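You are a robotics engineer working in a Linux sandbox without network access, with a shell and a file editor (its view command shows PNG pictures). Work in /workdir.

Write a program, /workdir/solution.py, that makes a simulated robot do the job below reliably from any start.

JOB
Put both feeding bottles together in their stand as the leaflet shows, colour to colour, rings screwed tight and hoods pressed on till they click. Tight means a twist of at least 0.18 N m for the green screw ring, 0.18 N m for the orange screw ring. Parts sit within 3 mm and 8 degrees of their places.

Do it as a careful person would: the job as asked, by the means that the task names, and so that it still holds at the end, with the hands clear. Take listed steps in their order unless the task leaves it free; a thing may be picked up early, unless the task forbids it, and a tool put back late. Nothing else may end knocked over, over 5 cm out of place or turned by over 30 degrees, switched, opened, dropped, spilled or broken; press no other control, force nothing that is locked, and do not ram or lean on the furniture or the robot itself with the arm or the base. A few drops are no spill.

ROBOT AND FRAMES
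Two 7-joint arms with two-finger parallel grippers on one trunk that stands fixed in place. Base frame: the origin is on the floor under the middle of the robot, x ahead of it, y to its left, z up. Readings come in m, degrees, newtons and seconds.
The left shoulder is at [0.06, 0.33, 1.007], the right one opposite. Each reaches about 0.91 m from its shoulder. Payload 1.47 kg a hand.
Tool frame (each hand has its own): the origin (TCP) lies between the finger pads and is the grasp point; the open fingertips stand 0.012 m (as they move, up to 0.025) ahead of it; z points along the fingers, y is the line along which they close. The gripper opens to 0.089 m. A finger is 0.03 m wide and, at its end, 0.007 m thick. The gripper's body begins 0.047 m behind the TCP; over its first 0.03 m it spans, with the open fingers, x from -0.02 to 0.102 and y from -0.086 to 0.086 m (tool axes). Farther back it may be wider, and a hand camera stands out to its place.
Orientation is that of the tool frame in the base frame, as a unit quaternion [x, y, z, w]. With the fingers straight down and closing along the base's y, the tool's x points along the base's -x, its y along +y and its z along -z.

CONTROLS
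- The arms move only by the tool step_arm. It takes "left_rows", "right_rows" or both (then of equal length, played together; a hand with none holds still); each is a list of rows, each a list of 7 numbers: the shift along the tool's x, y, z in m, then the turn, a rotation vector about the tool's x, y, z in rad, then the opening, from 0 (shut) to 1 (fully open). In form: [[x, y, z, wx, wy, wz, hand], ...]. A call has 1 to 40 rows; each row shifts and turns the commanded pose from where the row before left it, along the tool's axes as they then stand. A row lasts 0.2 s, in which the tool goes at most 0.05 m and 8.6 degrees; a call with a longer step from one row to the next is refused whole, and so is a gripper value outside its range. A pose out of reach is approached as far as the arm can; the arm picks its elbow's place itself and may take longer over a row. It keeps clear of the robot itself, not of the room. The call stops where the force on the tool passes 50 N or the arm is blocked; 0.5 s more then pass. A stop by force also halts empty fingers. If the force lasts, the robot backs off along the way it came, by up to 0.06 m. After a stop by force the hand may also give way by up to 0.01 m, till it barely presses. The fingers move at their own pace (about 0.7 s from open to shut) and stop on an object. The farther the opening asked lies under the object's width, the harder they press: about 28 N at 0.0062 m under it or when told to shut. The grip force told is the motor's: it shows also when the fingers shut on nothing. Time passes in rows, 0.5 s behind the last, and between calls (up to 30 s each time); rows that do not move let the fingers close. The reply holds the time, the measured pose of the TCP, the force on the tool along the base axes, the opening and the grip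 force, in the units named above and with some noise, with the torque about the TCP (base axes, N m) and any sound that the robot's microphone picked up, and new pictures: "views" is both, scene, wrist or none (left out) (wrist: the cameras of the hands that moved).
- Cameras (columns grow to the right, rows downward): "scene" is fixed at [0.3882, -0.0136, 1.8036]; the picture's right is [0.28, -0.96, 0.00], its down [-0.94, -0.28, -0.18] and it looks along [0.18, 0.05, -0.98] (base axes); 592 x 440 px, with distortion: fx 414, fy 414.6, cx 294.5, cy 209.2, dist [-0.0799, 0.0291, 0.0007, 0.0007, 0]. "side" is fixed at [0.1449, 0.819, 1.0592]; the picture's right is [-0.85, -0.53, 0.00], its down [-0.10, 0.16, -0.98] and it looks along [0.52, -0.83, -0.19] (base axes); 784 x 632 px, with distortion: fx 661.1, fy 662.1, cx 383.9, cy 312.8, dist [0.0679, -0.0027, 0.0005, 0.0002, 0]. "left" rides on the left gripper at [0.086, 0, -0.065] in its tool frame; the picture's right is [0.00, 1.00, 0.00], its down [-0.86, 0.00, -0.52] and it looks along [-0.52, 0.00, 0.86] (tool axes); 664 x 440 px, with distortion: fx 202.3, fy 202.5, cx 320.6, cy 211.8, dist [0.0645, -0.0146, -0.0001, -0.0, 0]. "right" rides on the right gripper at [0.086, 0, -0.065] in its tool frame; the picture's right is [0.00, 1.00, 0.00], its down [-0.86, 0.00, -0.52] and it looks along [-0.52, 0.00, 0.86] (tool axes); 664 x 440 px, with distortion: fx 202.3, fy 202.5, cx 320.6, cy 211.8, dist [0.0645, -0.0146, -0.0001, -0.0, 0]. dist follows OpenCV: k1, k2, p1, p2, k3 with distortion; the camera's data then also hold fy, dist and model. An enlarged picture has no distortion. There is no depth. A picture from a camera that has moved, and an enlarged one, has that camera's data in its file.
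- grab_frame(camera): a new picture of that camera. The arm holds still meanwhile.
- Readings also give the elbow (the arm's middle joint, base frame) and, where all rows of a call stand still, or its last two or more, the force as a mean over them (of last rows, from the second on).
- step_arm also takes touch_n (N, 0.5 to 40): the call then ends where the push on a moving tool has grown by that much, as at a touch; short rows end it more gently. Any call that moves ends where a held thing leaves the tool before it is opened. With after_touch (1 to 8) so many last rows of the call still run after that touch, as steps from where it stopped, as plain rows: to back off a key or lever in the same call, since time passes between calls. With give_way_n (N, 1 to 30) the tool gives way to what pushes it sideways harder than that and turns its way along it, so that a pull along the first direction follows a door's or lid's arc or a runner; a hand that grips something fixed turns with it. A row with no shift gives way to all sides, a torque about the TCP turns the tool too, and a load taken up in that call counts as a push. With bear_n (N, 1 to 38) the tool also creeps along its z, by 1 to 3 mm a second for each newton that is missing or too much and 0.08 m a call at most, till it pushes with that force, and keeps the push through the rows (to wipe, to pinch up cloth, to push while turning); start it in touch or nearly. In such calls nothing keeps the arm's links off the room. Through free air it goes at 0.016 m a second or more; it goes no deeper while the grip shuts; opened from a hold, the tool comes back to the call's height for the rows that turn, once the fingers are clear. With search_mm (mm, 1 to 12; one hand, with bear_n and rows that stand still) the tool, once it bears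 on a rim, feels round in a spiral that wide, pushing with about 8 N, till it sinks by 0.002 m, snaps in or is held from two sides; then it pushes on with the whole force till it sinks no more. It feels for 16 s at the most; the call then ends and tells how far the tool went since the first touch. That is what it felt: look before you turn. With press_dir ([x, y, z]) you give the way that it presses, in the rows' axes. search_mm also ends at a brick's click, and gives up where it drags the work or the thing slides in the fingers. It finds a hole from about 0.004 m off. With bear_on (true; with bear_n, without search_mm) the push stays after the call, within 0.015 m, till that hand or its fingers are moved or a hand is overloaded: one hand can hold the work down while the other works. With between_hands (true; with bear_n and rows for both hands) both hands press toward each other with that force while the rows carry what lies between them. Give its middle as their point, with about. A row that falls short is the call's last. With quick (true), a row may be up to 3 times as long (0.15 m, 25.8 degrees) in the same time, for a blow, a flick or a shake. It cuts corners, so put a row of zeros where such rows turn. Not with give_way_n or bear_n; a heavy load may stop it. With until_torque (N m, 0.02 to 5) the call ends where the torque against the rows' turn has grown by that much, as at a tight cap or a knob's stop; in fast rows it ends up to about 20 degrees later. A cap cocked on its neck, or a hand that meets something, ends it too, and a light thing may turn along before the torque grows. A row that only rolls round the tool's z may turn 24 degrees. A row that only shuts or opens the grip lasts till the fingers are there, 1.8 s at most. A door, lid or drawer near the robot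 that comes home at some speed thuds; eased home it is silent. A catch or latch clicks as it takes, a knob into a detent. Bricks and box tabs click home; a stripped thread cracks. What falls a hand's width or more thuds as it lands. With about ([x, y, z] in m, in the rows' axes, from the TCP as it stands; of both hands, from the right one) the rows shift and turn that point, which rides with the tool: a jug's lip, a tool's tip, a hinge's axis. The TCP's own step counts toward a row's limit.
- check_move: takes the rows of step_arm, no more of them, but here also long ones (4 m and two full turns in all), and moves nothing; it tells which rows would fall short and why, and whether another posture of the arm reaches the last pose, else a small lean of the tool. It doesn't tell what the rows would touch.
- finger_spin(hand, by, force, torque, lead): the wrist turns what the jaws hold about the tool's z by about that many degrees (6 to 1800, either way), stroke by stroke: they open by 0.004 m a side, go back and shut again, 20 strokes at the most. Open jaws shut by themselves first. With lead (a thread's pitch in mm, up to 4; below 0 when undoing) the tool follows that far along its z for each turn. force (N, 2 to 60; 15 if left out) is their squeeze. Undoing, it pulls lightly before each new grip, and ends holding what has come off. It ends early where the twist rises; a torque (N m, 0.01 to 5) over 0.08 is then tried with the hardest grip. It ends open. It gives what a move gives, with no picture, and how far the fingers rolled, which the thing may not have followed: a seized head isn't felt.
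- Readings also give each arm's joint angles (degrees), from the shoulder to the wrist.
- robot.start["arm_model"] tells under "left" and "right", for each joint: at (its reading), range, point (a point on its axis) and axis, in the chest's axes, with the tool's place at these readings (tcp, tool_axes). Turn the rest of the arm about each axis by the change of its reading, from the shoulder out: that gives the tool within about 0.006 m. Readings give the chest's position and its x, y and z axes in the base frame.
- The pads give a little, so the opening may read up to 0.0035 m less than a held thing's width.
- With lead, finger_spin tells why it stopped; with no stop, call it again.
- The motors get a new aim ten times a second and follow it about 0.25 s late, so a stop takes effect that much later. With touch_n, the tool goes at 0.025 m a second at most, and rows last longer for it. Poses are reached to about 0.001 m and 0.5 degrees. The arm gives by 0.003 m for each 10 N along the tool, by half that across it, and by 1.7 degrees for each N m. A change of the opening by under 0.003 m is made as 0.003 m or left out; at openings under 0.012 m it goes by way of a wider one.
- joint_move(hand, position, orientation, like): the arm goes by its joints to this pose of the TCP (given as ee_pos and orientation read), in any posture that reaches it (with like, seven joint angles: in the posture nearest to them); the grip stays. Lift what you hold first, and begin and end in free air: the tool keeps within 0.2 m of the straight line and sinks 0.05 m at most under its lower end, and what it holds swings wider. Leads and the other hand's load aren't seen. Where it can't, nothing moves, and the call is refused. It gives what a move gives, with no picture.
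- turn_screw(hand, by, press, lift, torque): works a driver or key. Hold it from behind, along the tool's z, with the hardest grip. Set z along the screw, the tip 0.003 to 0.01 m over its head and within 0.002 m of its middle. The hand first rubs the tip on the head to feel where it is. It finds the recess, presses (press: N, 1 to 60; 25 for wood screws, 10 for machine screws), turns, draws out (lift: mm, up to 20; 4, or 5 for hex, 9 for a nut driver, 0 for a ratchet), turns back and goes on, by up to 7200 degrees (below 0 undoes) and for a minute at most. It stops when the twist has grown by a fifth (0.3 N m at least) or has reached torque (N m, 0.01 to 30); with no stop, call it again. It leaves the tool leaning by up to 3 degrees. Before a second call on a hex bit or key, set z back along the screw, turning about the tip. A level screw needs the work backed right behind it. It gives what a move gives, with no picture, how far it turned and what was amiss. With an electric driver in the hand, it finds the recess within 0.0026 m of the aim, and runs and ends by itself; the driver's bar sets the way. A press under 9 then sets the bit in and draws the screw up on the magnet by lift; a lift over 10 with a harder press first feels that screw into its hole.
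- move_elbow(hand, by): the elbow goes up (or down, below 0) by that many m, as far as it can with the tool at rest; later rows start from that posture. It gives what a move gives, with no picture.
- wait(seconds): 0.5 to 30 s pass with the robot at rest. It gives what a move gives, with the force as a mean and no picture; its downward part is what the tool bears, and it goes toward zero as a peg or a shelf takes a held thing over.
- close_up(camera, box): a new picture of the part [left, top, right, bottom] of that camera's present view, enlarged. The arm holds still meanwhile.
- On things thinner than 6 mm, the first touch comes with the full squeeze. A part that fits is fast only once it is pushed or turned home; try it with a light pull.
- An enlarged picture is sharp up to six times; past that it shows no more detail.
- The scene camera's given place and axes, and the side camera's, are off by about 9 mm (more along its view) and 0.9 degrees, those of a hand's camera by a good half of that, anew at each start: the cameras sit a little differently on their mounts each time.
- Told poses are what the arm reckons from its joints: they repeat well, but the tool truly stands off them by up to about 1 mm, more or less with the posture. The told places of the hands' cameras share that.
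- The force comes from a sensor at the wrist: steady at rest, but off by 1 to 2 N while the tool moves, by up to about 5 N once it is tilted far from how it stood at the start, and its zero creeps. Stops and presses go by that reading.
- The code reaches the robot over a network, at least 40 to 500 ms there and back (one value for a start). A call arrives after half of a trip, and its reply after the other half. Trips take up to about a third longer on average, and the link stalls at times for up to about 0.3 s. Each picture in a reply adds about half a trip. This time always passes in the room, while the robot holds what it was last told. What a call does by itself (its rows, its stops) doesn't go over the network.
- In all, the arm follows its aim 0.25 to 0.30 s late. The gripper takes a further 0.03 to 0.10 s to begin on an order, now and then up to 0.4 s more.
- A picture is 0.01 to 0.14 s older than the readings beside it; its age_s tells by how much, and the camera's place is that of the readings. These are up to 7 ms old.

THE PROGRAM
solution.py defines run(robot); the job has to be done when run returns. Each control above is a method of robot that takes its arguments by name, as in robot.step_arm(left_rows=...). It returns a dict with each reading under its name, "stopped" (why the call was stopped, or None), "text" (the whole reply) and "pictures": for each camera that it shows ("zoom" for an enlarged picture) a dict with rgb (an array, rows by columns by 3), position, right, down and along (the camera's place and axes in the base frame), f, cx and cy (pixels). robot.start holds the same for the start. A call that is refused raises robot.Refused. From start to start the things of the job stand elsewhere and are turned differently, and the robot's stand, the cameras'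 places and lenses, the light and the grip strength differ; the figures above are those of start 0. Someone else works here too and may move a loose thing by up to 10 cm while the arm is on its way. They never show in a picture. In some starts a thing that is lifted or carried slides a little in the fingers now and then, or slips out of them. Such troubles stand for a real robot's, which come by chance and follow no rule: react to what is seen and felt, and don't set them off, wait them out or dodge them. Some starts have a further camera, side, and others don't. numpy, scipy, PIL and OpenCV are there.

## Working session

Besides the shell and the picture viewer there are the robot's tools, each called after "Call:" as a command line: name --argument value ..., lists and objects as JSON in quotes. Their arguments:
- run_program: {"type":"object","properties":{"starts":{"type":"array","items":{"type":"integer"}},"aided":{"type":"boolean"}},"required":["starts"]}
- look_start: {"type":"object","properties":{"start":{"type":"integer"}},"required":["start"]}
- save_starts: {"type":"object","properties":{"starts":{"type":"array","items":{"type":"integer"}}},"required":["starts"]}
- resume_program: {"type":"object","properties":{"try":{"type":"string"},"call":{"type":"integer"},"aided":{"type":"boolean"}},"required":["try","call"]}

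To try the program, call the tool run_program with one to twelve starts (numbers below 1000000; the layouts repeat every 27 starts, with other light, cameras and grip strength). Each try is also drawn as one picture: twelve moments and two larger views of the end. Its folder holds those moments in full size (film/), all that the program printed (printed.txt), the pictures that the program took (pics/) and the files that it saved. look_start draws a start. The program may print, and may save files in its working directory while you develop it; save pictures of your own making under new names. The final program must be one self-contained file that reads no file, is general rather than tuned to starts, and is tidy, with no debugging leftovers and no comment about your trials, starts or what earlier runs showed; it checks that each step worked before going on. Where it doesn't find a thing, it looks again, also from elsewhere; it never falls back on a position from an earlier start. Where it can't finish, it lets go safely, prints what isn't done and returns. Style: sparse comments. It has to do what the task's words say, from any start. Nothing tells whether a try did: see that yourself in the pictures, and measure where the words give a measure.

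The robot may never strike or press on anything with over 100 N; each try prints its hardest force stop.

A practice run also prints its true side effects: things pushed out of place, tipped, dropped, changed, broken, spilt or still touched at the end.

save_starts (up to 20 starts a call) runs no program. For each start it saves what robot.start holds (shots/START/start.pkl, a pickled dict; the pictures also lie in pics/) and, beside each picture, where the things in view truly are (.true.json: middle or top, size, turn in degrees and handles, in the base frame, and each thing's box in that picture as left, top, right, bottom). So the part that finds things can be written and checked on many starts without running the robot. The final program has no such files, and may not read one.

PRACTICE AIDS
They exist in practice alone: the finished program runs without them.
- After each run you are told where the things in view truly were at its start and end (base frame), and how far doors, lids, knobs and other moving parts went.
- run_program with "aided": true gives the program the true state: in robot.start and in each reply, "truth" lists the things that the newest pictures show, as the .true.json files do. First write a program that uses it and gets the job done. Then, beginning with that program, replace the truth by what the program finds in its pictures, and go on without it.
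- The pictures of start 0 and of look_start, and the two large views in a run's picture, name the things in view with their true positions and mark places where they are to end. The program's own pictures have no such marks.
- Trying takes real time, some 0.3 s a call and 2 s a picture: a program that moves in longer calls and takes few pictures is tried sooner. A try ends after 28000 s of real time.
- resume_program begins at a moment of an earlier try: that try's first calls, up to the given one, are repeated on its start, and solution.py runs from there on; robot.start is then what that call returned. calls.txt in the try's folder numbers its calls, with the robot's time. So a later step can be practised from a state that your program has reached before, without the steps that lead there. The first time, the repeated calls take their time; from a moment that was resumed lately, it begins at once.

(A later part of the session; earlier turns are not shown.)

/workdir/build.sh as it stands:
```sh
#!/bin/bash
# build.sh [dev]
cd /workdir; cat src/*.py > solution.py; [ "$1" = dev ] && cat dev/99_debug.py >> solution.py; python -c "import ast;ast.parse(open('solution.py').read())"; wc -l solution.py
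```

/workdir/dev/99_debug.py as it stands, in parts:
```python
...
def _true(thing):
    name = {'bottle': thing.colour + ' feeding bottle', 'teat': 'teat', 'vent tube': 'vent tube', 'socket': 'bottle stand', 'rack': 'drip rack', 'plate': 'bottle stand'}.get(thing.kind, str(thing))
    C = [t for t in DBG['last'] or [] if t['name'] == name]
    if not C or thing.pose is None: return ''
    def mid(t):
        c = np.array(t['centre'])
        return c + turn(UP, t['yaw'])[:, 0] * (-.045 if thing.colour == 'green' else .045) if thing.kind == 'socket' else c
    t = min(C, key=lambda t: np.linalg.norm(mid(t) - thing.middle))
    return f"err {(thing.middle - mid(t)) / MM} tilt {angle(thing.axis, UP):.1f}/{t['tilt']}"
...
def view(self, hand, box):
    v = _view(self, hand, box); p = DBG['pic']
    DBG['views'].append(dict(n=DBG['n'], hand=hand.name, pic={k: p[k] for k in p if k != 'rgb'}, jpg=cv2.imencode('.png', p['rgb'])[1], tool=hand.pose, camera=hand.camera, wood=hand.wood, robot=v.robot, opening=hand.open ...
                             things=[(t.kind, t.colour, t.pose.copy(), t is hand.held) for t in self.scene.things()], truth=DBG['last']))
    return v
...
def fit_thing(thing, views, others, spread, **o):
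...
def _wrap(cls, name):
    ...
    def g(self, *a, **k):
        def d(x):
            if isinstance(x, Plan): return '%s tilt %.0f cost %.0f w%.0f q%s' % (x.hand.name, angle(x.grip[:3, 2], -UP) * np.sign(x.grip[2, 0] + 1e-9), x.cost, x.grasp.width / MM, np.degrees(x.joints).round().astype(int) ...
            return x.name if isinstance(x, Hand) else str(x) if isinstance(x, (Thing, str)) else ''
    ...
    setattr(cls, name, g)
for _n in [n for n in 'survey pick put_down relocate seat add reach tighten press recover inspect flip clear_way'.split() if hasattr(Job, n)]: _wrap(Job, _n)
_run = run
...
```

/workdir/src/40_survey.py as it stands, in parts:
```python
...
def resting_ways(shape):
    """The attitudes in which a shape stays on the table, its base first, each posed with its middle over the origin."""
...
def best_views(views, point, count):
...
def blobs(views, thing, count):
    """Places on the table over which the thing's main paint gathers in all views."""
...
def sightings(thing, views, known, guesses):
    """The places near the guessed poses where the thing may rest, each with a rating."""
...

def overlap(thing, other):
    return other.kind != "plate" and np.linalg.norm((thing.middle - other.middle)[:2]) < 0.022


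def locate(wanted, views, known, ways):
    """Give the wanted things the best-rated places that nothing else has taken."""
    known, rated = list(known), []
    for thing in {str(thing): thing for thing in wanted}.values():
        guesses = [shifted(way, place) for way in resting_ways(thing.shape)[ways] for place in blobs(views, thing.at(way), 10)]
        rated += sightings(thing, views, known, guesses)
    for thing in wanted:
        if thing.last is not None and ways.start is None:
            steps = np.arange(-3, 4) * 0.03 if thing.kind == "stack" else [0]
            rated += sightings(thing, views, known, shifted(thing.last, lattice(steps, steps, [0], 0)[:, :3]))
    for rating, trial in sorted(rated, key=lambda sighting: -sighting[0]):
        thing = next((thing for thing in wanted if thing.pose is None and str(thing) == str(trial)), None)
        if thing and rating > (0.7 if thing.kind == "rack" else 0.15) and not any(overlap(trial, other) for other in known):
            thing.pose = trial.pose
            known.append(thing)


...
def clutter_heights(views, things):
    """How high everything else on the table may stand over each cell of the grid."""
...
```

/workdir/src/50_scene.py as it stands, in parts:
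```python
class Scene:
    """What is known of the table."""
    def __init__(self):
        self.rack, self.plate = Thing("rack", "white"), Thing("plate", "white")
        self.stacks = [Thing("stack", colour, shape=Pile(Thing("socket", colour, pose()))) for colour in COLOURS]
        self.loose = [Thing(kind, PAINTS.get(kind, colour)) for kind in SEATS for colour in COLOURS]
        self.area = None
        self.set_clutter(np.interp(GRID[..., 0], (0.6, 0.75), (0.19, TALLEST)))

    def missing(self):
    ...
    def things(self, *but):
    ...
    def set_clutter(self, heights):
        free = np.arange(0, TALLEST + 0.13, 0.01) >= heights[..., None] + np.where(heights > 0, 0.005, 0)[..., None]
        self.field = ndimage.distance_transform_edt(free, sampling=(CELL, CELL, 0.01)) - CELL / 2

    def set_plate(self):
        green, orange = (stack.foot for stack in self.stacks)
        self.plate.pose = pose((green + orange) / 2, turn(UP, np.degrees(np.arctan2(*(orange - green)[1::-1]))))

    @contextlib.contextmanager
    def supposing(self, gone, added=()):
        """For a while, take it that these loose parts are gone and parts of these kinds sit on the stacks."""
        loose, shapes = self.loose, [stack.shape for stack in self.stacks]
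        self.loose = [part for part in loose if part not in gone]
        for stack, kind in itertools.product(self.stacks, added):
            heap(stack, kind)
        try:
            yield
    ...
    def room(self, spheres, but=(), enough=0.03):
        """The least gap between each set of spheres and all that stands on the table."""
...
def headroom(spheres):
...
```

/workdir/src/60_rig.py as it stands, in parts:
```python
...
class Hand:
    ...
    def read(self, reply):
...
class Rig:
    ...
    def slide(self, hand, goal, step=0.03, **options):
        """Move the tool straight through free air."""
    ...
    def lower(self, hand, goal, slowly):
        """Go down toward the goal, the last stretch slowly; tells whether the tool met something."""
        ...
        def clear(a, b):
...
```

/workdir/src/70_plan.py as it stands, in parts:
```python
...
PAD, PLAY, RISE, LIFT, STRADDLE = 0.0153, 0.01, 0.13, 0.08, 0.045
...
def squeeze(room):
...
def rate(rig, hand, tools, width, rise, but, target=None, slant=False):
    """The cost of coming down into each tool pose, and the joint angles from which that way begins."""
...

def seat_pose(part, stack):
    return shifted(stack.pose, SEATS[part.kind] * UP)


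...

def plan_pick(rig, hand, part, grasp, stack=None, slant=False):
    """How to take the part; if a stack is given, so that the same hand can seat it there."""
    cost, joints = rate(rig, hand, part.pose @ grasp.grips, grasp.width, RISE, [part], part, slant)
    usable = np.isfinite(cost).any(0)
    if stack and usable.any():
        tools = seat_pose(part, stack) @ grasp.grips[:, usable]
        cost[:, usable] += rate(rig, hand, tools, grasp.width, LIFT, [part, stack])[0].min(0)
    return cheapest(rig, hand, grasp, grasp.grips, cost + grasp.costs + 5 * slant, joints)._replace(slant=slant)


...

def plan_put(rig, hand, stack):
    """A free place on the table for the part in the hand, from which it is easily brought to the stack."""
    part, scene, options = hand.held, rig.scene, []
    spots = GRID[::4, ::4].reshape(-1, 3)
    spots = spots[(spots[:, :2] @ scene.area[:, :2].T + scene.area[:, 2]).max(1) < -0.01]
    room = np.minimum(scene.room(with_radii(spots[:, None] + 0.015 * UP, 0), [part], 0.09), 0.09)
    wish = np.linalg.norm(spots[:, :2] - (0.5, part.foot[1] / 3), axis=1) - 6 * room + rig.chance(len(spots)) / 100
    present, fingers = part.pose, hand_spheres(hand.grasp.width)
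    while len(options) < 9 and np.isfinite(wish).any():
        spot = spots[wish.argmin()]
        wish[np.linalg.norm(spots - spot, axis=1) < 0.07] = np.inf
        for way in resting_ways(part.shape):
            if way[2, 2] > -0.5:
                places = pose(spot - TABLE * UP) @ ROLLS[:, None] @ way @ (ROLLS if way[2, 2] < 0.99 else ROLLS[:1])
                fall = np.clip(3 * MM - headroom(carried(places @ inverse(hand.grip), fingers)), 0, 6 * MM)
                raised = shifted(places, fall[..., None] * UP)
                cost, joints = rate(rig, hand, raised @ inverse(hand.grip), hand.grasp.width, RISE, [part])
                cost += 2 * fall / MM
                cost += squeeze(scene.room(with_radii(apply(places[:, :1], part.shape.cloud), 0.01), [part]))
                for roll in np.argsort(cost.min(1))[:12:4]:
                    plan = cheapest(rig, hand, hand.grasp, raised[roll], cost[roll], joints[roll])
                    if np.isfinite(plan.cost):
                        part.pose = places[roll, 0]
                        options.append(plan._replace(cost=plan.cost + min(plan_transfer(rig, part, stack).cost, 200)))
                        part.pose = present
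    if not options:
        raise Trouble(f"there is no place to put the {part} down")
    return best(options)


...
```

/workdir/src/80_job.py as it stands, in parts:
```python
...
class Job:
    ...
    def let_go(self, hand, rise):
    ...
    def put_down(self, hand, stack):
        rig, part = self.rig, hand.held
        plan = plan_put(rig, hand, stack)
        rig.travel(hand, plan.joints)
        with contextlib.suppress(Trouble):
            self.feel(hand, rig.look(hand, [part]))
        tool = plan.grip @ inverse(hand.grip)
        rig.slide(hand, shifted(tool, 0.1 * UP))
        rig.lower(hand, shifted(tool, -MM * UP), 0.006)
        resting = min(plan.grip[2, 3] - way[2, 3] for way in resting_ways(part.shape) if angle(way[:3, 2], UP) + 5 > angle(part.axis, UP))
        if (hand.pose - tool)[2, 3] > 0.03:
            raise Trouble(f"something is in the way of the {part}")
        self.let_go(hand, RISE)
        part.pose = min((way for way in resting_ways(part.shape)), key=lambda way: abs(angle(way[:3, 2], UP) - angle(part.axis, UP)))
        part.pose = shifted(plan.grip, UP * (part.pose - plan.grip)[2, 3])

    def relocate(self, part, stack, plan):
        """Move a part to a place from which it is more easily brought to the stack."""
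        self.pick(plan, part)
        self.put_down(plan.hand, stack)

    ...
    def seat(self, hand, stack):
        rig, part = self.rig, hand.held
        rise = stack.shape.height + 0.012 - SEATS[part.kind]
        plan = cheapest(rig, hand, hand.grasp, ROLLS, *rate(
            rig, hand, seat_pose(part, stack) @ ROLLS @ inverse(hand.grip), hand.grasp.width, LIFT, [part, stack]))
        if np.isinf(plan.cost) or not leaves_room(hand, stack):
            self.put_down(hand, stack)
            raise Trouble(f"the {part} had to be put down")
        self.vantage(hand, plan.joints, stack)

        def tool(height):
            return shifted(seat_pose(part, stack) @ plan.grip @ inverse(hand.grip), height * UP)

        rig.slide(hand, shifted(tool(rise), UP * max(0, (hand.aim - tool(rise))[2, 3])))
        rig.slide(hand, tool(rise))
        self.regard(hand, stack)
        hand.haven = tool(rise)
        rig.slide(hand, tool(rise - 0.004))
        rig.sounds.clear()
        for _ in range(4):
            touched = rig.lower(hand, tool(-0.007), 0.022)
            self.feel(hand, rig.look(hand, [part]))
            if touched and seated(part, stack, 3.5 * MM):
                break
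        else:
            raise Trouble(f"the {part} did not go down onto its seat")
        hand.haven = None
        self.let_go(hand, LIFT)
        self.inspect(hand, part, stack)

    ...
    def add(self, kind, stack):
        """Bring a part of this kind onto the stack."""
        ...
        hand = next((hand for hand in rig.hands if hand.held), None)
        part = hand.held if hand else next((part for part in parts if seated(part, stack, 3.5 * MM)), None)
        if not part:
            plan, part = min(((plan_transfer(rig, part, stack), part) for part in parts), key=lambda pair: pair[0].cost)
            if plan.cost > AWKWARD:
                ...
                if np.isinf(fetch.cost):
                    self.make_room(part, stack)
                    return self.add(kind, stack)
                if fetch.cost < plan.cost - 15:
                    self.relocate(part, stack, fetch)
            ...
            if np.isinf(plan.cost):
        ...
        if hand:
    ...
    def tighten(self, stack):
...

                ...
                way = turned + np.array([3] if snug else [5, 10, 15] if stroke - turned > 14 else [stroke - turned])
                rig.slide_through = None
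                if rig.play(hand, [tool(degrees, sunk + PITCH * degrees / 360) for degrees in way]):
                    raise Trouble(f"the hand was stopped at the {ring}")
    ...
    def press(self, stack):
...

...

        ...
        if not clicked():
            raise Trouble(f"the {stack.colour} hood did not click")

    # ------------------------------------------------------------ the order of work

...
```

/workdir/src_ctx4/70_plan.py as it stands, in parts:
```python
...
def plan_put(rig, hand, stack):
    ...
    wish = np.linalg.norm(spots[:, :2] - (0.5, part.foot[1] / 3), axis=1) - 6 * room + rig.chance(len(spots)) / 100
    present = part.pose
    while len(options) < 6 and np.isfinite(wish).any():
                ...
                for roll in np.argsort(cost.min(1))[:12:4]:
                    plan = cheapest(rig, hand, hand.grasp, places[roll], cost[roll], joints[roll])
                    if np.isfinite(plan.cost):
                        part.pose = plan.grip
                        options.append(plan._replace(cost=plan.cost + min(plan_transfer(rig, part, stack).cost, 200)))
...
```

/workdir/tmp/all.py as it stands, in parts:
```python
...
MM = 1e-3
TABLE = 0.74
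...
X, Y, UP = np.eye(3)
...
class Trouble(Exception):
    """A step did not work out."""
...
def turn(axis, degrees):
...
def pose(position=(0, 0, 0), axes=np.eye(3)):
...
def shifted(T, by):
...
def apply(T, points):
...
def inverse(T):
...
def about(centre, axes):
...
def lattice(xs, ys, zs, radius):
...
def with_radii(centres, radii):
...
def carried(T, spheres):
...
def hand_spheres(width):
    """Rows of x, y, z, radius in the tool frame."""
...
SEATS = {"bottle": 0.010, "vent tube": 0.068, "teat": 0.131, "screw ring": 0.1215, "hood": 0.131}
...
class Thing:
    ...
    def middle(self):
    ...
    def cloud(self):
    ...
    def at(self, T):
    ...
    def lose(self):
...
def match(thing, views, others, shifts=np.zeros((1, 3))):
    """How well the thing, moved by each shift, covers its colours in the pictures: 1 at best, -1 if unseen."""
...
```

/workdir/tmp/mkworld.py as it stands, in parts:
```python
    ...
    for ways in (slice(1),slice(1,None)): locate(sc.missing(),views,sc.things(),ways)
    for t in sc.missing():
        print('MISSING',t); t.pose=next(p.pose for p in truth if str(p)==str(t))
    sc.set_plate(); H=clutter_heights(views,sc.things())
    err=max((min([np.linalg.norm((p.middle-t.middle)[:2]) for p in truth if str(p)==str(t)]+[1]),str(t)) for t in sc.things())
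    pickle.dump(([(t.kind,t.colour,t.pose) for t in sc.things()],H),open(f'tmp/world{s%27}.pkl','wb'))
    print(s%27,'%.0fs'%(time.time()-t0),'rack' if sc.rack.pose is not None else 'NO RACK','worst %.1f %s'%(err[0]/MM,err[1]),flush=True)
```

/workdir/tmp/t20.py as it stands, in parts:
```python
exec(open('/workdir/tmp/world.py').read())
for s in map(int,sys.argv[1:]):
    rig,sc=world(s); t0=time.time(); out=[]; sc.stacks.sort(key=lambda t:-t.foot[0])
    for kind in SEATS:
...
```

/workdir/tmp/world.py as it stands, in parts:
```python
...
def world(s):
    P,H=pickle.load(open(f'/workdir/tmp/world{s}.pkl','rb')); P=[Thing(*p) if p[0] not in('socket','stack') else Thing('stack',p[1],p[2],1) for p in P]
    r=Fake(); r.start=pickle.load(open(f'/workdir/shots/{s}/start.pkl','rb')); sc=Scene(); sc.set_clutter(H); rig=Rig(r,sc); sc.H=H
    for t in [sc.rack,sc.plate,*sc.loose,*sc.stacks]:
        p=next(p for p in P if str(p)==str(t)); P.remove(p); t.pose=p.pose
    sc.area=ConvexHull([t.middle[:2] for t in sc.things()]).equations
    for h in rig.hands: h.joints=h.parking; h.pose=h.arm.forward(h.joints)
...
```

```bash
cd /workdir; python - <<'E'
f='src/80_job.py'; s=open(f).read()
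a=s.index('        tool = plan.grip @ inverse(hand.grip)\n        rig.slide(hand, shifted(tool, 0.1'); b=s.index('    def relocate')
s=s[:a]+'''        tool = landing(hand, plan.grip)
        rig.slide(hand, shifted(tool, 0.1 * UP))
        rig.lower(hand, shifted(tool, -MM * UP), 0.006)
        if (hand.pose - tool)[2, 3] > 0.02:
            raise Trouble(f"something is in the way of the {part}")
        self.let_go(hand, RISE)
        part.pose = plan.grip

'''+s[b:]
s=s.replace(" or not leaves_room(hand, stack)","").replace("                rig.slide_through = None\n","").replace("        rig.sounds.clear()\n        for _ in range(4)","        for _ in range(4)")
s=s.replace('''hood did not click")
''','''hood did not click")
        rig.sounds.clear()
''')
s=s.replace('''                    return self.add(kind, stack)
                if fetch''','''                elif fetch''')
open(f,'w').write(s)

f='src/70_plan.py'; s=open(f).read()
s=s.replace('''def plan_put''','''def landing(hand, places):
    """The tool poses that set the held part down in these places, or just above them where the fingers stand out."""
    tools = places @ inverse(hand.grip)
    fall = np.clip(3 * MM - headroom(carried(tools, hand_spheres(hand.grasp.width))), 0, 6 * MM)
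    return shifted(tools, fall[..., None] * UP)


def plan_put''')
a=s.index('                fall = np.clip(3 * MM - headroom(carried(places'); b=s.index('                for roll in np.argsort')
s=s[:a]+'''                cost, joints = rate(rig, hand, landing(hand, places), hand.grasp.width, RISE, [part])
                cost += squeeze(scene.room(with_radii(apply(places[:, :1], part.shape.cloud), 0.01), [part]))
'''+s[b:]
s=s.replace("present, fingers = part.pose, hand_spheres(hand.grasp.width)","present = part.pose").replace("raised[roll]","places[roll]").replace("part.pose = places[roll, 0]","part.pose = plan.grip")
a=s.index('def seat_pose'); b=s.index('def plan_pick'); seatcode=s[a:b]; s=s[:a]+s[b:]
open(f,'w').write(s)

f='src/40_survey.py'; s=open(f).read()
a=s.index('def overlap'); b=s.index('def locate')
s=s[:a]+seatcode+'''def perch(part, stack, views, known):
    """How the part may sit on the stack, seated or askew, with a rating."""
    seat = part.at(seat_pose(part, stack))
    near, steps = best_views(views, seat.middle, 4), np.arange(-4, 5) * 3 * MM
    shifts, score, trial = lattice(steps, steps, np.arange(6) * 4 * MM, 0)[:, :3], 0, seat
    for tilt, heading in [(0, 0), *itertools.product((12, 25, 40), range(0, 360, 45))] if near else ():
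        tilted = about(seat.middle, turn(turn(UP, heading) @ X, tilt)) @ seat.pose
        scores = match(part.at(tilted), near, known, shifts) - tilt / 500
        if scores.max() > score:
            score, trial = scores.max(), part.at(shifted(tilted, shifts[scores.argmax()]))
    trial, support = fit_thing(trial, near, known, (3, 3, 3, 6, 6, 0))
    return score * support * (support > 0.5), trial


def overlap(thing, other):
    perched = other.kind == "stack" and thing.cloud[:, 2].min() > TABLE + 0.007
    return not perched and np.linalg.norm((thing.middle - other.middle)[:2]) < 0.022


'''+s[b:]
a=s.index('    for thing in wanted:\n        if thing.last'); b=s.index('    for rating, trial in sorted')
s=s[:a]+'''    for thing in wanted:
        if thing.last is not None:
            steps = np.arange(-3, 4) * 0.03 if thing.kind == "stack" else [0]
            rated += sightings(thing, views, known, shifted(thing.last, lattice(steps, steps, [0], 0)[:, :3]))
            rated += [perch(thing, stack, views, known) for stack in known if next_kind(stack) == thing.kind]
'''+s[b:]
s=s.replace('''def perch(''','''def next_kind(stack):
    return [*SEATS, None][len(stack.shape.layers) - 1] if stack.kind == "stack" else None


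def perch(''')
# a thing that was known may now rest in any way
s=s.replace('''def locate(wanted, views, known, ways):
    """Give the wanted things the best-rated places that nothing else has taken."""''','''def locate(wanted, views, known, upright=False):
    """Give the wanted things the best-rated places that nothing else has taken."""''')
s=s.replace('''        guesses = [shifted(way, place) for way in resting_ways(thing.shape)[ways] for place in blobs(views, thing.at(way), 10)]
''','''        ways = resting_ways(thing.shape)[:1 if upright else None]
        guesses = [shifted(way, place) for way in ways for place in blobs(views, thing.at(way), 10)]
''')
open(f,'w').write(s)

f='src/50_scene.py'; s=open(f).read()
a=s.index('    def set_plate'); b=s.index('    @contextlib')
s=s[:a]+'''    def update(self, views):
        """Check what is known against the pictures, find what is missing, and map the rest."""
        self.plate.pose = None
        for thing in self.things():
            rated = sightings(thing, views, self.things(thing), [thing.pose])
            if rated and rated[0][0] > (0.7 if thing is self.rack else 0.35):
                thing.pose = rated[0][1].pose
            else:
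                thing.lose()
        if self.rack.pose is None:
            locate([self.rack], views, self.things())
        locate([thing for thing in self.missing() if thing.last is None], views, self.things(), upright=True)
        locate([stack for stack in self.stacks if stack.pose is None], views, self.things())
        locate(self.missing(), views, self.things())
        if all(stack.pose is not None for stack in self.stacks):
            one, other = (stack.foot for stack in self.stacks)
            self.plate.pose = pose((one + other) / 2, turn(UP, np.degrees(np.arctan2(*(other - one)[1::-1]))))
            self.area += [thing.middle[:2] for thing in self.things()]
        self.set_clutter(clutter_heights(views, self.things()))

'''+s[b:]
s=s.replace("self.area = None","self.area = []")
open(f,'w').write(s)

f='src/70_plan.py'; s=open(f).read()
s=s.replace('''    spots = spots[(spots[:, :2] @ scene.area[:, :2].T + scene.area[:, 2]).max(1) < -0.01]
''','''    bounds = ConvexHull(scene.area).equations
    spots = spots[(spots[:, :2] @ bounds[:, :2].T + bounds[:, 2]).max(1) < -0.01]
''')
open(f,'w').write(s)

f='tmp/world.py'; s=open(f).read()
s=s.replace("sc.area=ConvexHull([t.middle[:2] for t in sc.things()]).equations","sc.area=[t.middle[:2] for t in sc.things()]")
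open(f,'w').write(s)
f='tmp/mkworld.py'; s=open(f).read()
a=s.index('    sc=Scene()'); b=s.index('    for t in sc.missing')
s=s[:a]+"    sc=Scene(); sc.update(views)\n"+s[b:]
s=s.replace("sc.set_plate(); ","").replace("if str(p)==str(t)]+[1]","if str(p)==str(t).replace('stack','socket')]+[1]").replace("print(s%27","t1=time.time(); sc.update(views); print('again %.0fs'%(time.time()-t1),len(sc.missing()),s%27")
open(f,'w').write(s)

f='dev/99_debug.py'; s=open(f).read()
s=s.replace("'socket': 'bottle stand'","'stack': 'bottle stand'").replace("(-.045 if thing.colour == 'green' else .045) if thing.kind == 'socket' else c","(-.046 if thing.colour == 'green' else .046) + UP * (thing.middle[2] - c[2]) if thing.kind == 'stack' else c")
s=s.replace("(t.kind, t.colour, t.pose.copy(), t is hand.held) for","(t.kind, t.colour, t.pose.copy(), t is hand.held, [(l.kind, l.colour, l.pose) for l in getattr(t.shape, 'layers', [])]) for")
s=s.replace("inspect flip clear_way","inspect flip clear_way make_room")
s=s.replace("return '%s tilt %.0f cost %.0f w%.0f q%s' % (x.hand.name,","return '%s tilt %.0f cost %.0f w%.0f q%s' % (x.hand.name + ' slant' * x.slant,")
open(f,'w').write(s)
E
sed -i 's/; sc.stacks.sort(key=lambda t:-t.foot\[0\])//' tmp/t20.py
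(python tmp/mkworld.py 54 57 58 > tmp/o1.txt 2>&1 &  python tmp/mkworld.py 66 69 77 > tmp/o2.txt 2>&1; wait); cat tmp/o1.txt tmp/o2.txt
(python tmp/t20.py $(seq 0 11) > tmp/o1.txt 2>&1 &  python tmp/t20.py $(seq 12 23) > tmp/o2.txt 2>&1; wait); cat tmp/o1.txt tmp/o2.txt | grep '[[;]'
```

```text
again 14s 0 0 31s rack worst 1.8 orange stack
again 5s 0 3 21s rack worst 1.1 white rack
again 17s 0 4 37s rack worst 2.9 blue vent tube
again 14s 0 12 31s rack worst 1.0 green hood
again 6s 0 15 26s rack worst 2.8 orange hood
again 5s 0 23 23s rack worst 2.7 blue vent tube
0 11s v(0.82,0.34):l w20 t-50 c78|F l w7 t-45 c11;
1 14s v(0.76,0.42):-|F l w7 t135 c48;
3 16s v(0.85,0.31):-|F l w41 t-60 c9; t(0.79,0.06):-|F -;
4 23s v(0.71,0.42):-|F l w41 t-75 c1; v(0.67,0.33):-|F l w7 t-75 c42; [H l w54 t75 c16 S r w55 t30 c46 30]
5 12s v(0.71,0.19):-|F l w7 t-75 c1;
10 12s v(0.77,0.14):-|F l w7 t-75 c6;
11 13s v(0.75,0.37):l w20 t90 c59|F l w41 t-75 c4;
16 11s v(0.81,-0.24):-|F r w41 t-75 c35; v(0.80,-0.03):-|F r w7 t90 c30;
20 6s [H l w54 t85 c22 S r w55 t30 c53 30]
23 11s [H l w54 t65 c15 S r w55 t30 c57 30]
```

```bash
cd /workdir; ./build.sh dev; python -m pyflakes solution.py 2>&1 | head
```

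```text
1742 solution.py
python3.13: No module named pyflakes
```

Call:
run_program --starts '[78,79,80,81,82,84,85,90]' --aided true

```text
start 78: the program ran to its end; ended at 2340 s after 1217 calls; force stops 0; side effects: none; picture: runs/024_start78/film.png
truly, at the start (base frame, m): bottle stand middle [0.718, 0.166, 0.757], turned 161.0 degrees; green feeding bottle middle [0.695, -0.109, 0.799], turned -76.0 degrees; vent tube middle [0.622, 0.423, 0.754], turned -96.0 degrees; teat middle [0.6, 0.058, 0.761], turned -93.0 degrees; orange feeding bottle middle [0.516, -0.037, 0.799], turned 150.0 degrees; vent tube middle [0.712, 0.016, 0.754], turned 148.0 degrees; teat middle [0.615, -0.056, 0.761], turned -115.0 degrees; green screw ring middle [0.565, 0.329, 0.75], turned -80.0 degrees; green hood middle [0.6, -0.173, 0.765], turned 165.0 degrees; orange screw ring middle [0.511, 0.111, 0.75], turned 97.0 degrees; orange hood middle [0.563, 0.212, 0.765], turned 102.0 degrees; cone sieve middle [0.565, -0.37, 0.774], turned -90.0 degrees; drip rack middle [0.661, 0.34, 0.774], turned -90.0 degrees
truly, at the end (base frame, m): bottle stand middle [0.723, 0.17, 0.757], turned 164.0 degrees; green feeding bottle middle [0.767, 0.157, 0.809], turned 28.0 degrees; vent tube middle [0.768, 0.157, 0.845], turned -129.0 degrees; teat middle [0.768, 0.157, 0.892], turned -74.0 degrees; orange feeding bottle middle [0.679, 0.182, 0.809], turned -176.0 degrees; vent tube middle [0.679, 0.182, 0.845], turned 169.0 degrees; teat middle [0.679, 0.181, 0.892], turned -102.0 degrees; green screw ring middle [0.767, 0.157, 0.866], turned 122.0 degrees; green hood middle [0.767, 0.157, 0.896], turned -165.0 degrees; orange screw ring middle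 [0.679, 0.182, 0.866], turned 28.0 degrees; orange hood middle [0.563, 0.212, 0.765], turned 102.0 degrees; cone sieve middle [0.565, -0.37, 0.774], turned -90.0 degrees; pulp cup middle [0.565, -0.48, 0.769], turned -90.0 degrees; berry press crank middle [0.574, -0.602, 0.762], turned -84.0 degrees; drip rack middle [0.661, 0.34, 0.774], turned -90.0 degrees
                                                                                                                                                                                                                                                                                                                                                                                                                                                                                                                                                                                                                                                                                                                                                                                                                                                                                                                                                                                                                                                                                                                                                                                                                                                                                                                                                                                                                                                             
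END calls 1217 real 3488 cpu 139 ['72:the green stack is not where it was', '118:the green stack is not where it was', '174:the green bottle has moved', '259:the blue vent tube did not go down onto its seat', '264:joint_move was refused: it found no way there; nothing moved', '281:the blue vent tube is not where it was', '463:the green screw ring did not go down onto its seat', '499:the orange stack is not where it was', '541:the orange stack is not where it was', '683:step_arm was refused: row 1 steps farther than a row can; nothing move', '690:joint_move was refused: it found no way there; nothing moved', '746:step_arm was refused: row 1 steps farther than a row can; nothing move', '753:joint_move was refused: it found no way there; nothing moved', '755:the right hand has no clear way', '938:the green hood did not click', '971:the green hood did not click', '1004:the green hood did not click', '1037:the green hood did not click', '1110:the green hood did not click', '1145:the green hood did not click', '1182:the green hood did not click', '1215:the green hood did not click']

start 79: the program ran to its end; ended at 556 s after 307 calls; force stops 0; side effects: none; picture: runs/024_start79/film.png
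truly, at the start (base frame, m): bottle stand middle [0.56, -0.042, 0.757], turned -76.0 degrees; green feeding bottle middle [0.615, -0.368, 0.799], turned 8.0 degrees; vent tube middle [0.49, 0.112, 0.754], turned 145.0 degrees; teat middle [0.379, -0.159, 0.761], turned 23.0 degrees; orange feeding bottle middle [0.524, -0.316, 0.799], turned 165.0 degrees; vent tube middle [0.633, 0.267, 0.754], turned 29.0 degrees; teat middle [0.599, -0.215, 0.761], turned -21.0 degrees; green screw ring middle [0.446, 0.03, 0.75], turned -106.0 degrees; green hood middle [0.384, -0.324, 0.765], turned 10.0 degrees; orange screw ring middle [0.374, -0.067, 0.75], turned -111.0 degrees; orange hood middle [0.365, 0.192, 0.765], turned 141.0 degrees; drip rack middle [0.568, 0.157, 0.774], turned -94.0 degrees; cone sieve middle [0.415, -0.52, 0.774], turned -90.0 degrees; press bowl middle [0.579, -0.5, 0.773], turned -12.0 degrees; pulp cup middle [0.415, -0.63, 0.769], turned -90.0 degrees; leaflet middle [0.763, -0.037, 0.873], turned -94.0 degrees
truly, at the end (base frame, m): bottle stand middle [0.56, -0.042, 0.757], turned -76.0 degrees; green feeding bottle middle [0.548, 0.004, 0.809], turned 38.0 degrees; vent tube middle [0.57, -0.087, 0.845], turned -49.0 degrees; teat middle [0.548, 0.004, 0.892], turned 27.0 degrees; orange feeding bottle middle [0.57, -0.087, 0.809], turned -151.0 degrees; vent tube middle [0.548, 0.004, 0.845], turned 139.0 degrees; teat middle [0.571, -0.086, 0.892], turned -6.0 degrees; green screw ring middle [0.548, 0.004, 0.872], turned -122.0 degrees; green hood middle [0.384, -0.324, 0.765], turned 10.0 degrees; orange screw ring middle [0.374, -0.067, 0.75], turned -111.0 degrees; orange hood middle [0.365, 0.192, 0.765], turned 141.0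 degrees; cone sieve middle [0.415, -0.52, 0.774], turned -90.0 degrees; pulp cup middle [0.415, -0.63, 0.769], turned -90.0 degrees; press bowl middle [0.579, -0.5, 0.773], turned -12.0 degrees
                                                                                                                                                                                                                                                                                                                                                                                                                                                                                                                                                                                                                                                                                                                                                                                                                                                                                                                                                                                                                                                                                                                                                                                                                                                                                                                                                                                                                                                                                                                                                                                                                                                                                                                                                                                                                                                                                                                                                                                                                                                                                                                                                                                    
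END calls 307 real 621 cpu 86 ['265:no hand can take the orange screw ring', '265:no hand can take the orange screw ring', '265:no hand can take the orange screw ring', '265:no hand can take the orange screw ring', '305:no hand can take the orange screw ring', '305:no hand can take the orange screw ring', '305:no hand can take the orange screw ring', '305:no hand can take the orange screw ring']

start 80: the program ran to its end; ended at 757 s after 482 calls; force stops 0; side effects: none; picture: runs/024_start80/film.png
truly, at the start (base frame, m): bottle stand middle [0.524, 0.109, 0.757], turned -87.0 degrees; green feeding bottle middle [0.429, -0.24, 0.799], turned -4.0 degrees; vent tube middle [0.672, -0.02, 0.754], turned 3.0 degrees; teat middle [0.413, 0.136, 0.761], turned 42.0 degrees; orange feeding bottle middle [0.674, -0.184, 0.799], turned -70.0 degrees; vent tube middle [0.577, -0.171, 0.754], turned 23.0 degrees; teat middle [0.495, -0.149, 0.761], turned -82.0 degrees; green screw ring middle [0.393, -0.146, 0.75], turned -61.0 degrees; green hood middle [0.491, -0.321, 0.765], turned 13.0 degrees; orange screw ring middle [0.634, -0.337, 0.75], turned 135.0 degrees; orange hood middle [0.589, -0.039, 0.765], turned -170.0 degrees; drip rack middle [0.65, 0.18, 0.774], turned -90.0 degrees; cone sieve middle [0.465, -0.52, 0.774], turned -90.0 degrees
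truly, at the end (base frame, m): bottle stand middle [0.525, 0.109, 0.757], turned -87.0 degrees; green feeding bottle middle [0.522, 0.155, 0.809], turned 146.0 degrees; vent tube middle [0.527, 0.064, 0.845], turned -3.0 degrees; teat middle [0.522, 0.154, 0.892], turned 86.0 degrees; orange feeding bottle middle [0.527, 0.064, 0.809], turned -41.0 degrees; vent tube middle [0.522, 0.155, 0.845], turned -24.0 degrees; teat middle [0.495, -0.149, 0.761], turned -82.0 degrees; green screw ring middle [0.393, -0.146, 0.75], turned -61.0 degrees; green hood middle [0.491, -0.321, 0.765], turned 13.0 degrees; orange screw ring middle [0.634, -0.337, 0.75], turned 135.0 degrees; orange hood middle [0.589, -0.039, 0.765], turned -170.0 degrees; cone sieve middle [0.465, -0.52, 0.774], turned -90.0 degrees; pulp cup middle [0.465, -0.63, 0.769], turned -90.0 degrees; press bowl middle [0.629, -0.5, 0.773], turned -12.0 degrees
                                                                                                                                                                                                                                                                                                                                                                                                                                                                                                                                                                                                                                                                                                                                                                                                                                                                                                                                                                                                                                                                                                                                                                                                                                                                                                                                                                                                                                                                                                                       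                                                                                                                                                                                                                                                                                                                                                                                                                                                                                                                                                                                                                                                                                                                                    
END calls 482 real 850 cpu 178 ['440:no hand can take the tan teat', '440:no hand can take the tan teat', '440:no hand can take the tan teat', '440:no hand can take the tan teat', '480:no hand can take the tan teat', '480:no hand can take the tan teat', '480:no hand can take the tan teat', '480:no hand can take the tan teat']

start 81: the program ran to its end; ended at 1633 s after 925 calls; force stops 0; side effects: none; picture: runs/024_start81/film.png
truly, at the start (base frame, m): bottle stand middle [0.697, 0.043, 0.757], turned -90.0 degrees; green feeding bottle middle [0.725, -0.13, 0.799], turned -113.0 degrees; vent tube middle [0.818, 0.337, 0.754], turned -113.0 degrees; teat middle [0.573, 0.071, 0.761], turned 170.0 degrees; orange feeding bottle middle [0.692, -0.252, 0.799], turned -37.0 degrees; vent tube middle [0.56, 0.277, 0.754], turned -111.0 degrees; teat middle [0.551, -0.14, 0.761], turned -24.0 degrees; green screw ring middle [0.593, 0.142, 0.75], turned 9.0 degrees; green hood middle [0.536, -0.239, 0.765], turned -180.0 degrees; orange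 screw ring middle [0.589, -0.037, 0.75], turned 135.0 degrees; orange hood middle [0.641, 0.241, 0.765], turned -7.0 degrees; cone sieve middle [0.565, -0.42, 0.774], turned -90.0 degrees; drip rack middle [0.736, 0.269, 0.774], turned -86.0 degrees
truly, at the end (base frame, m): bottle stand middle [0.698, 0.043, 0.757], turned -89.0 degrees; green feeding bottle middle [0.697, 0.089, 0.809], turned -98.0 degrees; vent tube middle [0.699, -0.003, 0.845], turned 40.0 degrees; teat middle [0.699, -0.003, 0.892], turned -154.0 degrees; orange feeding bottle middle [0.699, -0.002, 0.809], turned 143.0 degrees; vent tube middle [0.697, 0.089, 0.845], turned 122.0 degrees; teat middle [0.697, 0.089, 0.892], turned 11.0 degrees; green screw ring middle [0.697, 0.089, 0.866], turned -179.0 degrees; green hood middle [0.697, 0.089, 0.895], turned -90.0 degrees; orange screw ring middle [0.699, -0.002, 0.866], turned -36.0 degrees; orange hood middle [0.699, -0.002, 0.895], turned -22.0 degrees; cone sieve middle [0.565, -0.42, 0.774], turned -90.0 degrees; pulp cup middle [0.565, -0.53, 0.769], turned -90.0 degrees; berry press crank middle [0.574, -0.652, 0.762], turned -84.0 degrees
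                                                                                                                                                                                                                                                                                                                                                                                                                                                                                                                                                                                                                                                                                                                                                                                                                                                                                                                                                                                                                                                                                                                                                                                                                                                                                                                                                                                                                                                                                                                                                                                                                                                                                                                                                                                                                                                                                                                                                                                                                                                                                                                                                                                                                                                                                                                                                    
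END calls 925 real 2195 cpu 163 ['353:the blue vent tube did not go down onto its seat', '399:the left hand fell short', '479:stopped in row 2 (left hand): the held thing left the tool; the comman', '490:the tan teat is not where it was']

start 82: the program ran to its end; ended at 322 s after 177 calls; force stops 0; side effects: none; picture: runs/024_start82/film.png
truly, at the start (base frame, m): bottle stand middle [0.658, 0.137, 0.757], turned -94.0 degrees; green feeding bottle middle [0.675, -0.03, 0.799], turned 12.0 degrees; vent tube middle [0.763, 0.422, 0.753], turned 25.0 degrees; teat middle [0.539, 0.188, 0.761], turned 129.0 degrees; orange feeding bottle middle [0.687, -0.119, 0.799], turned -119.0 degrees; vent tube middle [0.664, 0.428, 0.754], turned -50.0 degrees; teat middle [0.468, 0.243, 0.761], turned -157.0 degrees; green screw ring middle [0.518, 0.103, 0.75], turned 109.0 degrees; green hood middle [0.561, -0.097, 0.765], turned -115.0 degrees; orange screw ring middle [0.499, 0.009, 0.75], turned 110.0 degrees; orange hood middle [0.506, 0.363, 0.765], turned -41.0 degrees; cone sieve middle [0.515, -0.37, 0.774], turned -90.0 degrees
truly, at the end (base frame, m): bottle stand middle [0.658, 0.137, 0.757], turned -94.0 degrees; green feeding bottle middle [0.661, 0.182, 0.809], turned 26.0 degrees; vent tube middle [0.763, 0.422, 0.753], turned 25.0 degrees; teat middle [0.539, 0.188, 0.761], turned 129.0 degrees; orange feeding bottle middle [0.655, 0.091, 0.809], turned -104.0 degrees; vent tube middle [0.661, 0.182, 0.845], turned 109.0 degrees; teat middle [0.468, 0.243, 0.761], turned -157.0 degrees; green screw ring middle [0.518, 0.103, 0.75], turned 109.0 degrees; green hood middle [0.561, -0.097, 0.765], turned -115.0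 degrees; orange screw ring middle [0.499, 0.009, 0.75], turned 110.0 degrees; orange hood middle [0.506, 0.363, 0.765], turned -41.0 degrees; cone sieve middle [0.515, -0.37, 0.774], turned -90.0 degrees; pulp cup middle [0.515, -0.48, 0.769], turned -90.0 degrees; berry press crank middle [0.524, -0.602, 0.762], turned -84.0 degrees; juice cup middle [0.515, -0.72, 0.769], turned -90.0 degrees
                                                                                                                                                                                                                                                                                                                                                                                                                                                                                                                                                                                                                                                                                                                                                                                                                                                                                                                                                                                                                                                                                                                                                                                                                                                                                                                                                                                                                                                                                                                                                                                                                                                                                                                                                                                                                                                                                                                                                                                                                                                                                 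                                                                                                                           
END calls 177 real 404 cpu 73 ['135:no hand can take the blue vent tube', '136:no hand can take the blue vent tube', '136:no hand can take the blue vent tube', '136:no hand can take the blue vent tube', '175:no hand can take the blue vent tube', '175:no hand can take the blue vent tube', '175:no hand can take the blue vent tube', '175:no hand can take the blue vent tube']

start 84: the program ran to its end; ended at 807 s after 484 calls; force stops 0; side effects: fb orange vent on the floor; picture: runs/024_start84/film.png
truly, at the start (base frame, m): bottle stand middle [0.648, 0.056, 0.757], turned -2.0 degrees; green feeding bottle middle [0.527, -0.1, 0.799], turned -82.0 degrees; vent tube middle [0.521, 0.206, 0.754], turned 125.0 degrees; teat middle [0.788, 0.059, 0.761], turned 59.0 degrees; orange feeding bottle middle [0.74, -0.095, 0.799], turned -128.0 degrees; vent tube middle [0.854, 0.308, 0.754], turned -55.0 degrees; teat middle [0.531, -0.262, 0.761], turned -89.0 degrees; green screw ring middle [0.507, 0.034, 0.75], turned -18.0 degrees; green hood middle [0.532, -0.185, 0.765], turned 163.0 degrees; orange screw ring middle [0.613, -0.092, 0.75], turned -75.0 degrees; orange hood middle [0.628, 0.206, 0.765], turned -46.0 degrees; drip rack middle [0.751, 0.254, 0.774], turned -104.0 degrees; cone sieve middle [0.565, -0.47, 0.774], turned -90.0 degrees
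truly, at the end (base frame, m): bottle stand middle [0.648, 0.052, 0.757], turned -5.0 degrees; green feeding bottle middle [0.602, 0.057, 0.809], turned -70.0 degrees; vent tube middle [0.602, 0.057, 0.845], turned 105.0 degrees; teat middle [0.817, 0.168, 0.761], turned 58.0 degrees; orange feeding bottle middle [0.694, 0.048, 0.809], turned -120.0 degrees; vent tube middle [0.005, 0.189, 0.059], turned 96.0 degrees; teat middle [0.531, -0.262, 0.761], turned -89.0 degrees; green screw ring middle [0.507, 0.034, 0.75], turned -18.0 degrees; green hood middle [0.532, -0.185, 0.765], turned 163.0 degrees; orange screw ring middle [0.613, -0.092, 0.75], turned -75.0 degrees; orange hood middle [0.628, 0.206, 0.765], turned -46.0 degrees; cone sieve middle [0.565, -0.47, 0.774], turned -90.0 degrees; pulp cup middle [0.565, -0.58, 0.769], turned -90.0 degrees
                                                                                                                                                                                                                                                                                                                                                                                                                                                                                                                                                                                                                                                                                                                                                                                                                                                                                                                                                                                                                                                                                                                                                                                                                                                                                                                                                                                                                                                                                                                                                                                       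                                                                                                                                                                                                                                                                                                                                                                                                                                    
END calls 484 real 852 cpu 107 ['65:the fingers did not close on the tan teat', '71:the tan teat is not where it was', '246:the blue vent tube did not go down onto its seat', '263:the blue vent tube did not go down onto its seat', '280:the blue vent tube is not where it was', '322:no vent tube for the orange stack is to be seen', '362:no vent tube for the orange stack is to be seen', '402:no vent tube for the orange stack is to be seen', '442:no vent tube for the orange stack is to be seen', '482:no vent tube for the orange stack is to be seen']

start 85: the program ran to its end; ended at 1350 s after 724 calls; force stops 0; side effects: fb green teat on the floor; picture: runs/024_start85/film.png
truly, at the start (base frame, m): bottle stand middle [0.652, 0.137, 0.757], turned 65.0 degrees; green feeding bottle middle [0.7, -0.014, 0.799], turned 18.0 degrees; vent tube middle [0.676, 0.331, 0.753], turned -29.0 degrees; teat middle [0.531, 0.165, 0.761], turned -155.0 degrees; orange feeding bottle middle [0.592, -0.14, 0.799], turned -79.0 degrees; vent tube middle [0.712, 0.422, 0.754], turned -41.0 degrees; teat middle [0.604, -0.023, 0.761], turned 146.0 degrees; green screw ring middle [0.48, 0.31, 0.75], turned -93.0 degrees; green hood middle [0.43, -0.102, 0.765], turned 74.0 degrees; orange screw ring middle [0.536, -0.227, 0.75], turned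 -76.0 degrees; orange hood middle [0.398, 0.146, 0.765], turned -23.0 degrees; drip rack middle [0.621, 0.348, 0.774], turned -107.0 degrees; cone sieve middle [0.465, -0.37, 0.774], turned -90.0 degrees; press bowl middle [0.629, -0.35, 0.773], turned -12.0 degrees; pulp cup middle [0.465, -0.48, 0.769], turned -90.0 degrees; leaflet middle [0.852, 0.092, 0.873], turned -89.0 degrees
truly, at the end (base frame, m): bottle stand middle [0.653, 0.136, 0.757], turned 66.0 degrees; green feeding bottle middle [0.635, 0.093, 0.809], turned 35.0 degrees; vent tube middle [0.673, 0.178, 0.845], turned 20.0 degrees; teat middle [0.441, 0.475, 0.013], turned 151.0 degrees; orange feeding bottle middle [0.673, 0.177, 0.809], turned -17.0 degrees; vent tube middle [0.635, 0.093, 0.845], turned 12.0 degrees; teat middle [0.635, 0.093, 0.892], turned 151.0 degrees; green screw ring middle [0.635, 0.093, 0.866], turned 78.0 degrees; green hood middle [0.635, 0.093, 0.895], turned 104.0 degrees; orange screw ring middle [0.673, 0.177, 0.866], turned 136.0 degrees; orange hood middle [0.673, 0.177, 0.895], turned -9.0 degrees; cone sieve middle [0.465, -0.37, 0.774], turned -90.0 degrees; pulp cup middle [0.465, -0.48, 0.769], turned -90.0 degrees; berry press crank middle [0.474, -0.602, 0.762], turned -84.0 degrees; drip rack middle [0.621, 0.348, 0.774], turned -107.0 degrees; press bowl middle [0.629, -0.35, 0.773], turned -12.0 degrees
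                                                                                                                                                                                                                                                                                                                                                                                                                                                                                                                                                                                                                                                                                                                                                                                                                                                                                                                                                                                                                                                                                                                                                                                                                                                                                                                                                                                                                                                                                                                                                                                                                                                                                                                                                                                                                                                                                                                                                                                                                                                                                                                                                                                                                                                                                                                                                                                                  
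END calls 724 real 1824 cpu 113 ['137:the blue vent tube is not where it was', '302:the tan teat has slipped out', '319:stopped (left hand): the held thing left the tool; the commanded pose ']

start 90: the program ran to its end; ended at 428 s after 294 calls; force stops 0; side effects: fb green teat on the floor; picture: runs/024_start90/film.png
truly, at the start (base frame, m): bottle stand middle [0.6, 0.007, 0.757], turned -86.0 degrees; green feeding bottle middle [0.64, -0.168, 0.799], turned -72.0 degrees; vent tube middle [0.431, 0.165, 0.754], turned -65.0 degrees; teat middle [0.427, -0.006, 0.761], turned -98.0 degrees; orange feeding bottle middle [0.696, -0.266, 0.799], turned 57.0 degrees; vent tube middle [0.717, 0.347, 0.753], turned 87.0 degrees; teat middle [0.694, 0.113, 0.761], turned 168.0 degrees; green screw ring middle [0.527, 0.197, 0.75], turned 65.0 degrees; green hood middle [0.472, -0.24, 0.765], turned -26.0 degrees; orange screw ring middle [0.436, -0.095, 0.75], turned 73.0 degrees; orange hood middle [0.468, 0.3, 0.765], turned -80.0 degrees; drip rack middle [0.65, 0.28, 0.774], turned -90.0 degrees; cone sieve middle [0.465, -0.42, 0.774], turned -90.0 degrees; press bowl middle [0.629, -0.4, 0.773], turned -12.0 degrees; leaflet middle [0.837, 0.045, 0.873], turned -89.0 degrees; pulp cup middle [0.465, -0.53, 0.769], turned -90.0 degrees
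truly, at the end (base frame, m): bottle stand middle [0.6, 0.007, 0.757], turned -86.0 degrees; green feeding bottle middle [0.597, 0.053, 0.809], turned -57.0 degrees; vent tube middle [0.604, -0.04, 0.845], turned -16.0 degrees; teat middle [1.231, 1.22, 0.013], turned -81.0 degrees; orange feeding bottle middle [0.604, -0.039, 0.809], turned 86.0 degrees; vent tube middle [0.598, 0.053, 0.845], turned 86.0 degrees; teat middle [0.598, 0.053, 0.892], turned -165.0 degrees; green screw ring middle [0.527, 0.197, 0.75], turned 65.0 degrees; green hood middle [0.472, -0.24, 0.765], turned -26.0 degrees; orange screw ring middle [0.436, -0.095, 0.75], turned 73.0 degrees; orange hood middle [0.468, 0.3, 0.765], turned -80.0 degrees; cone sieve middle [0.465, -0.42, 0.774], turned -90.0 degrees; pulp cup middle [0.465, -0.53, 0.769], turned -90.0 degrees; berry press crank middle [0.474, -0.652, 0.762], turned -84.0 degrees; press bowl middle [0.629, -0.4, 0.773], turned -12.0 degrees; berry press foot middle [0.62, -0.645, 0.854], turned -90.0 degrees
                                                                                                                                                                                                                                                                                                                                                                                                                                                                                                                                                                                                                                                                                                                                                                                                                                                                                                                                                                                                                                                                                                                                                                                                                                                                                                                                                                                    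                                                                                                                                                                                                                                                                                                                                                                                                                                                                                                                                                                                                                                                                                                                                                                                                                                    
END calls 294 real 532 cpu 65 ['187:the tan teat has slipped out', '254:no hand can take the tan teat', '254:no hand can take the tan teat', '254:no hand can take the tan teat', '254:no hand can take the tan teat', '292:no hand can take the tan teat', '292:no hand can take the tan teat', '292:no hand can take the tan teat', '292:no hand can take the tan teat']
```

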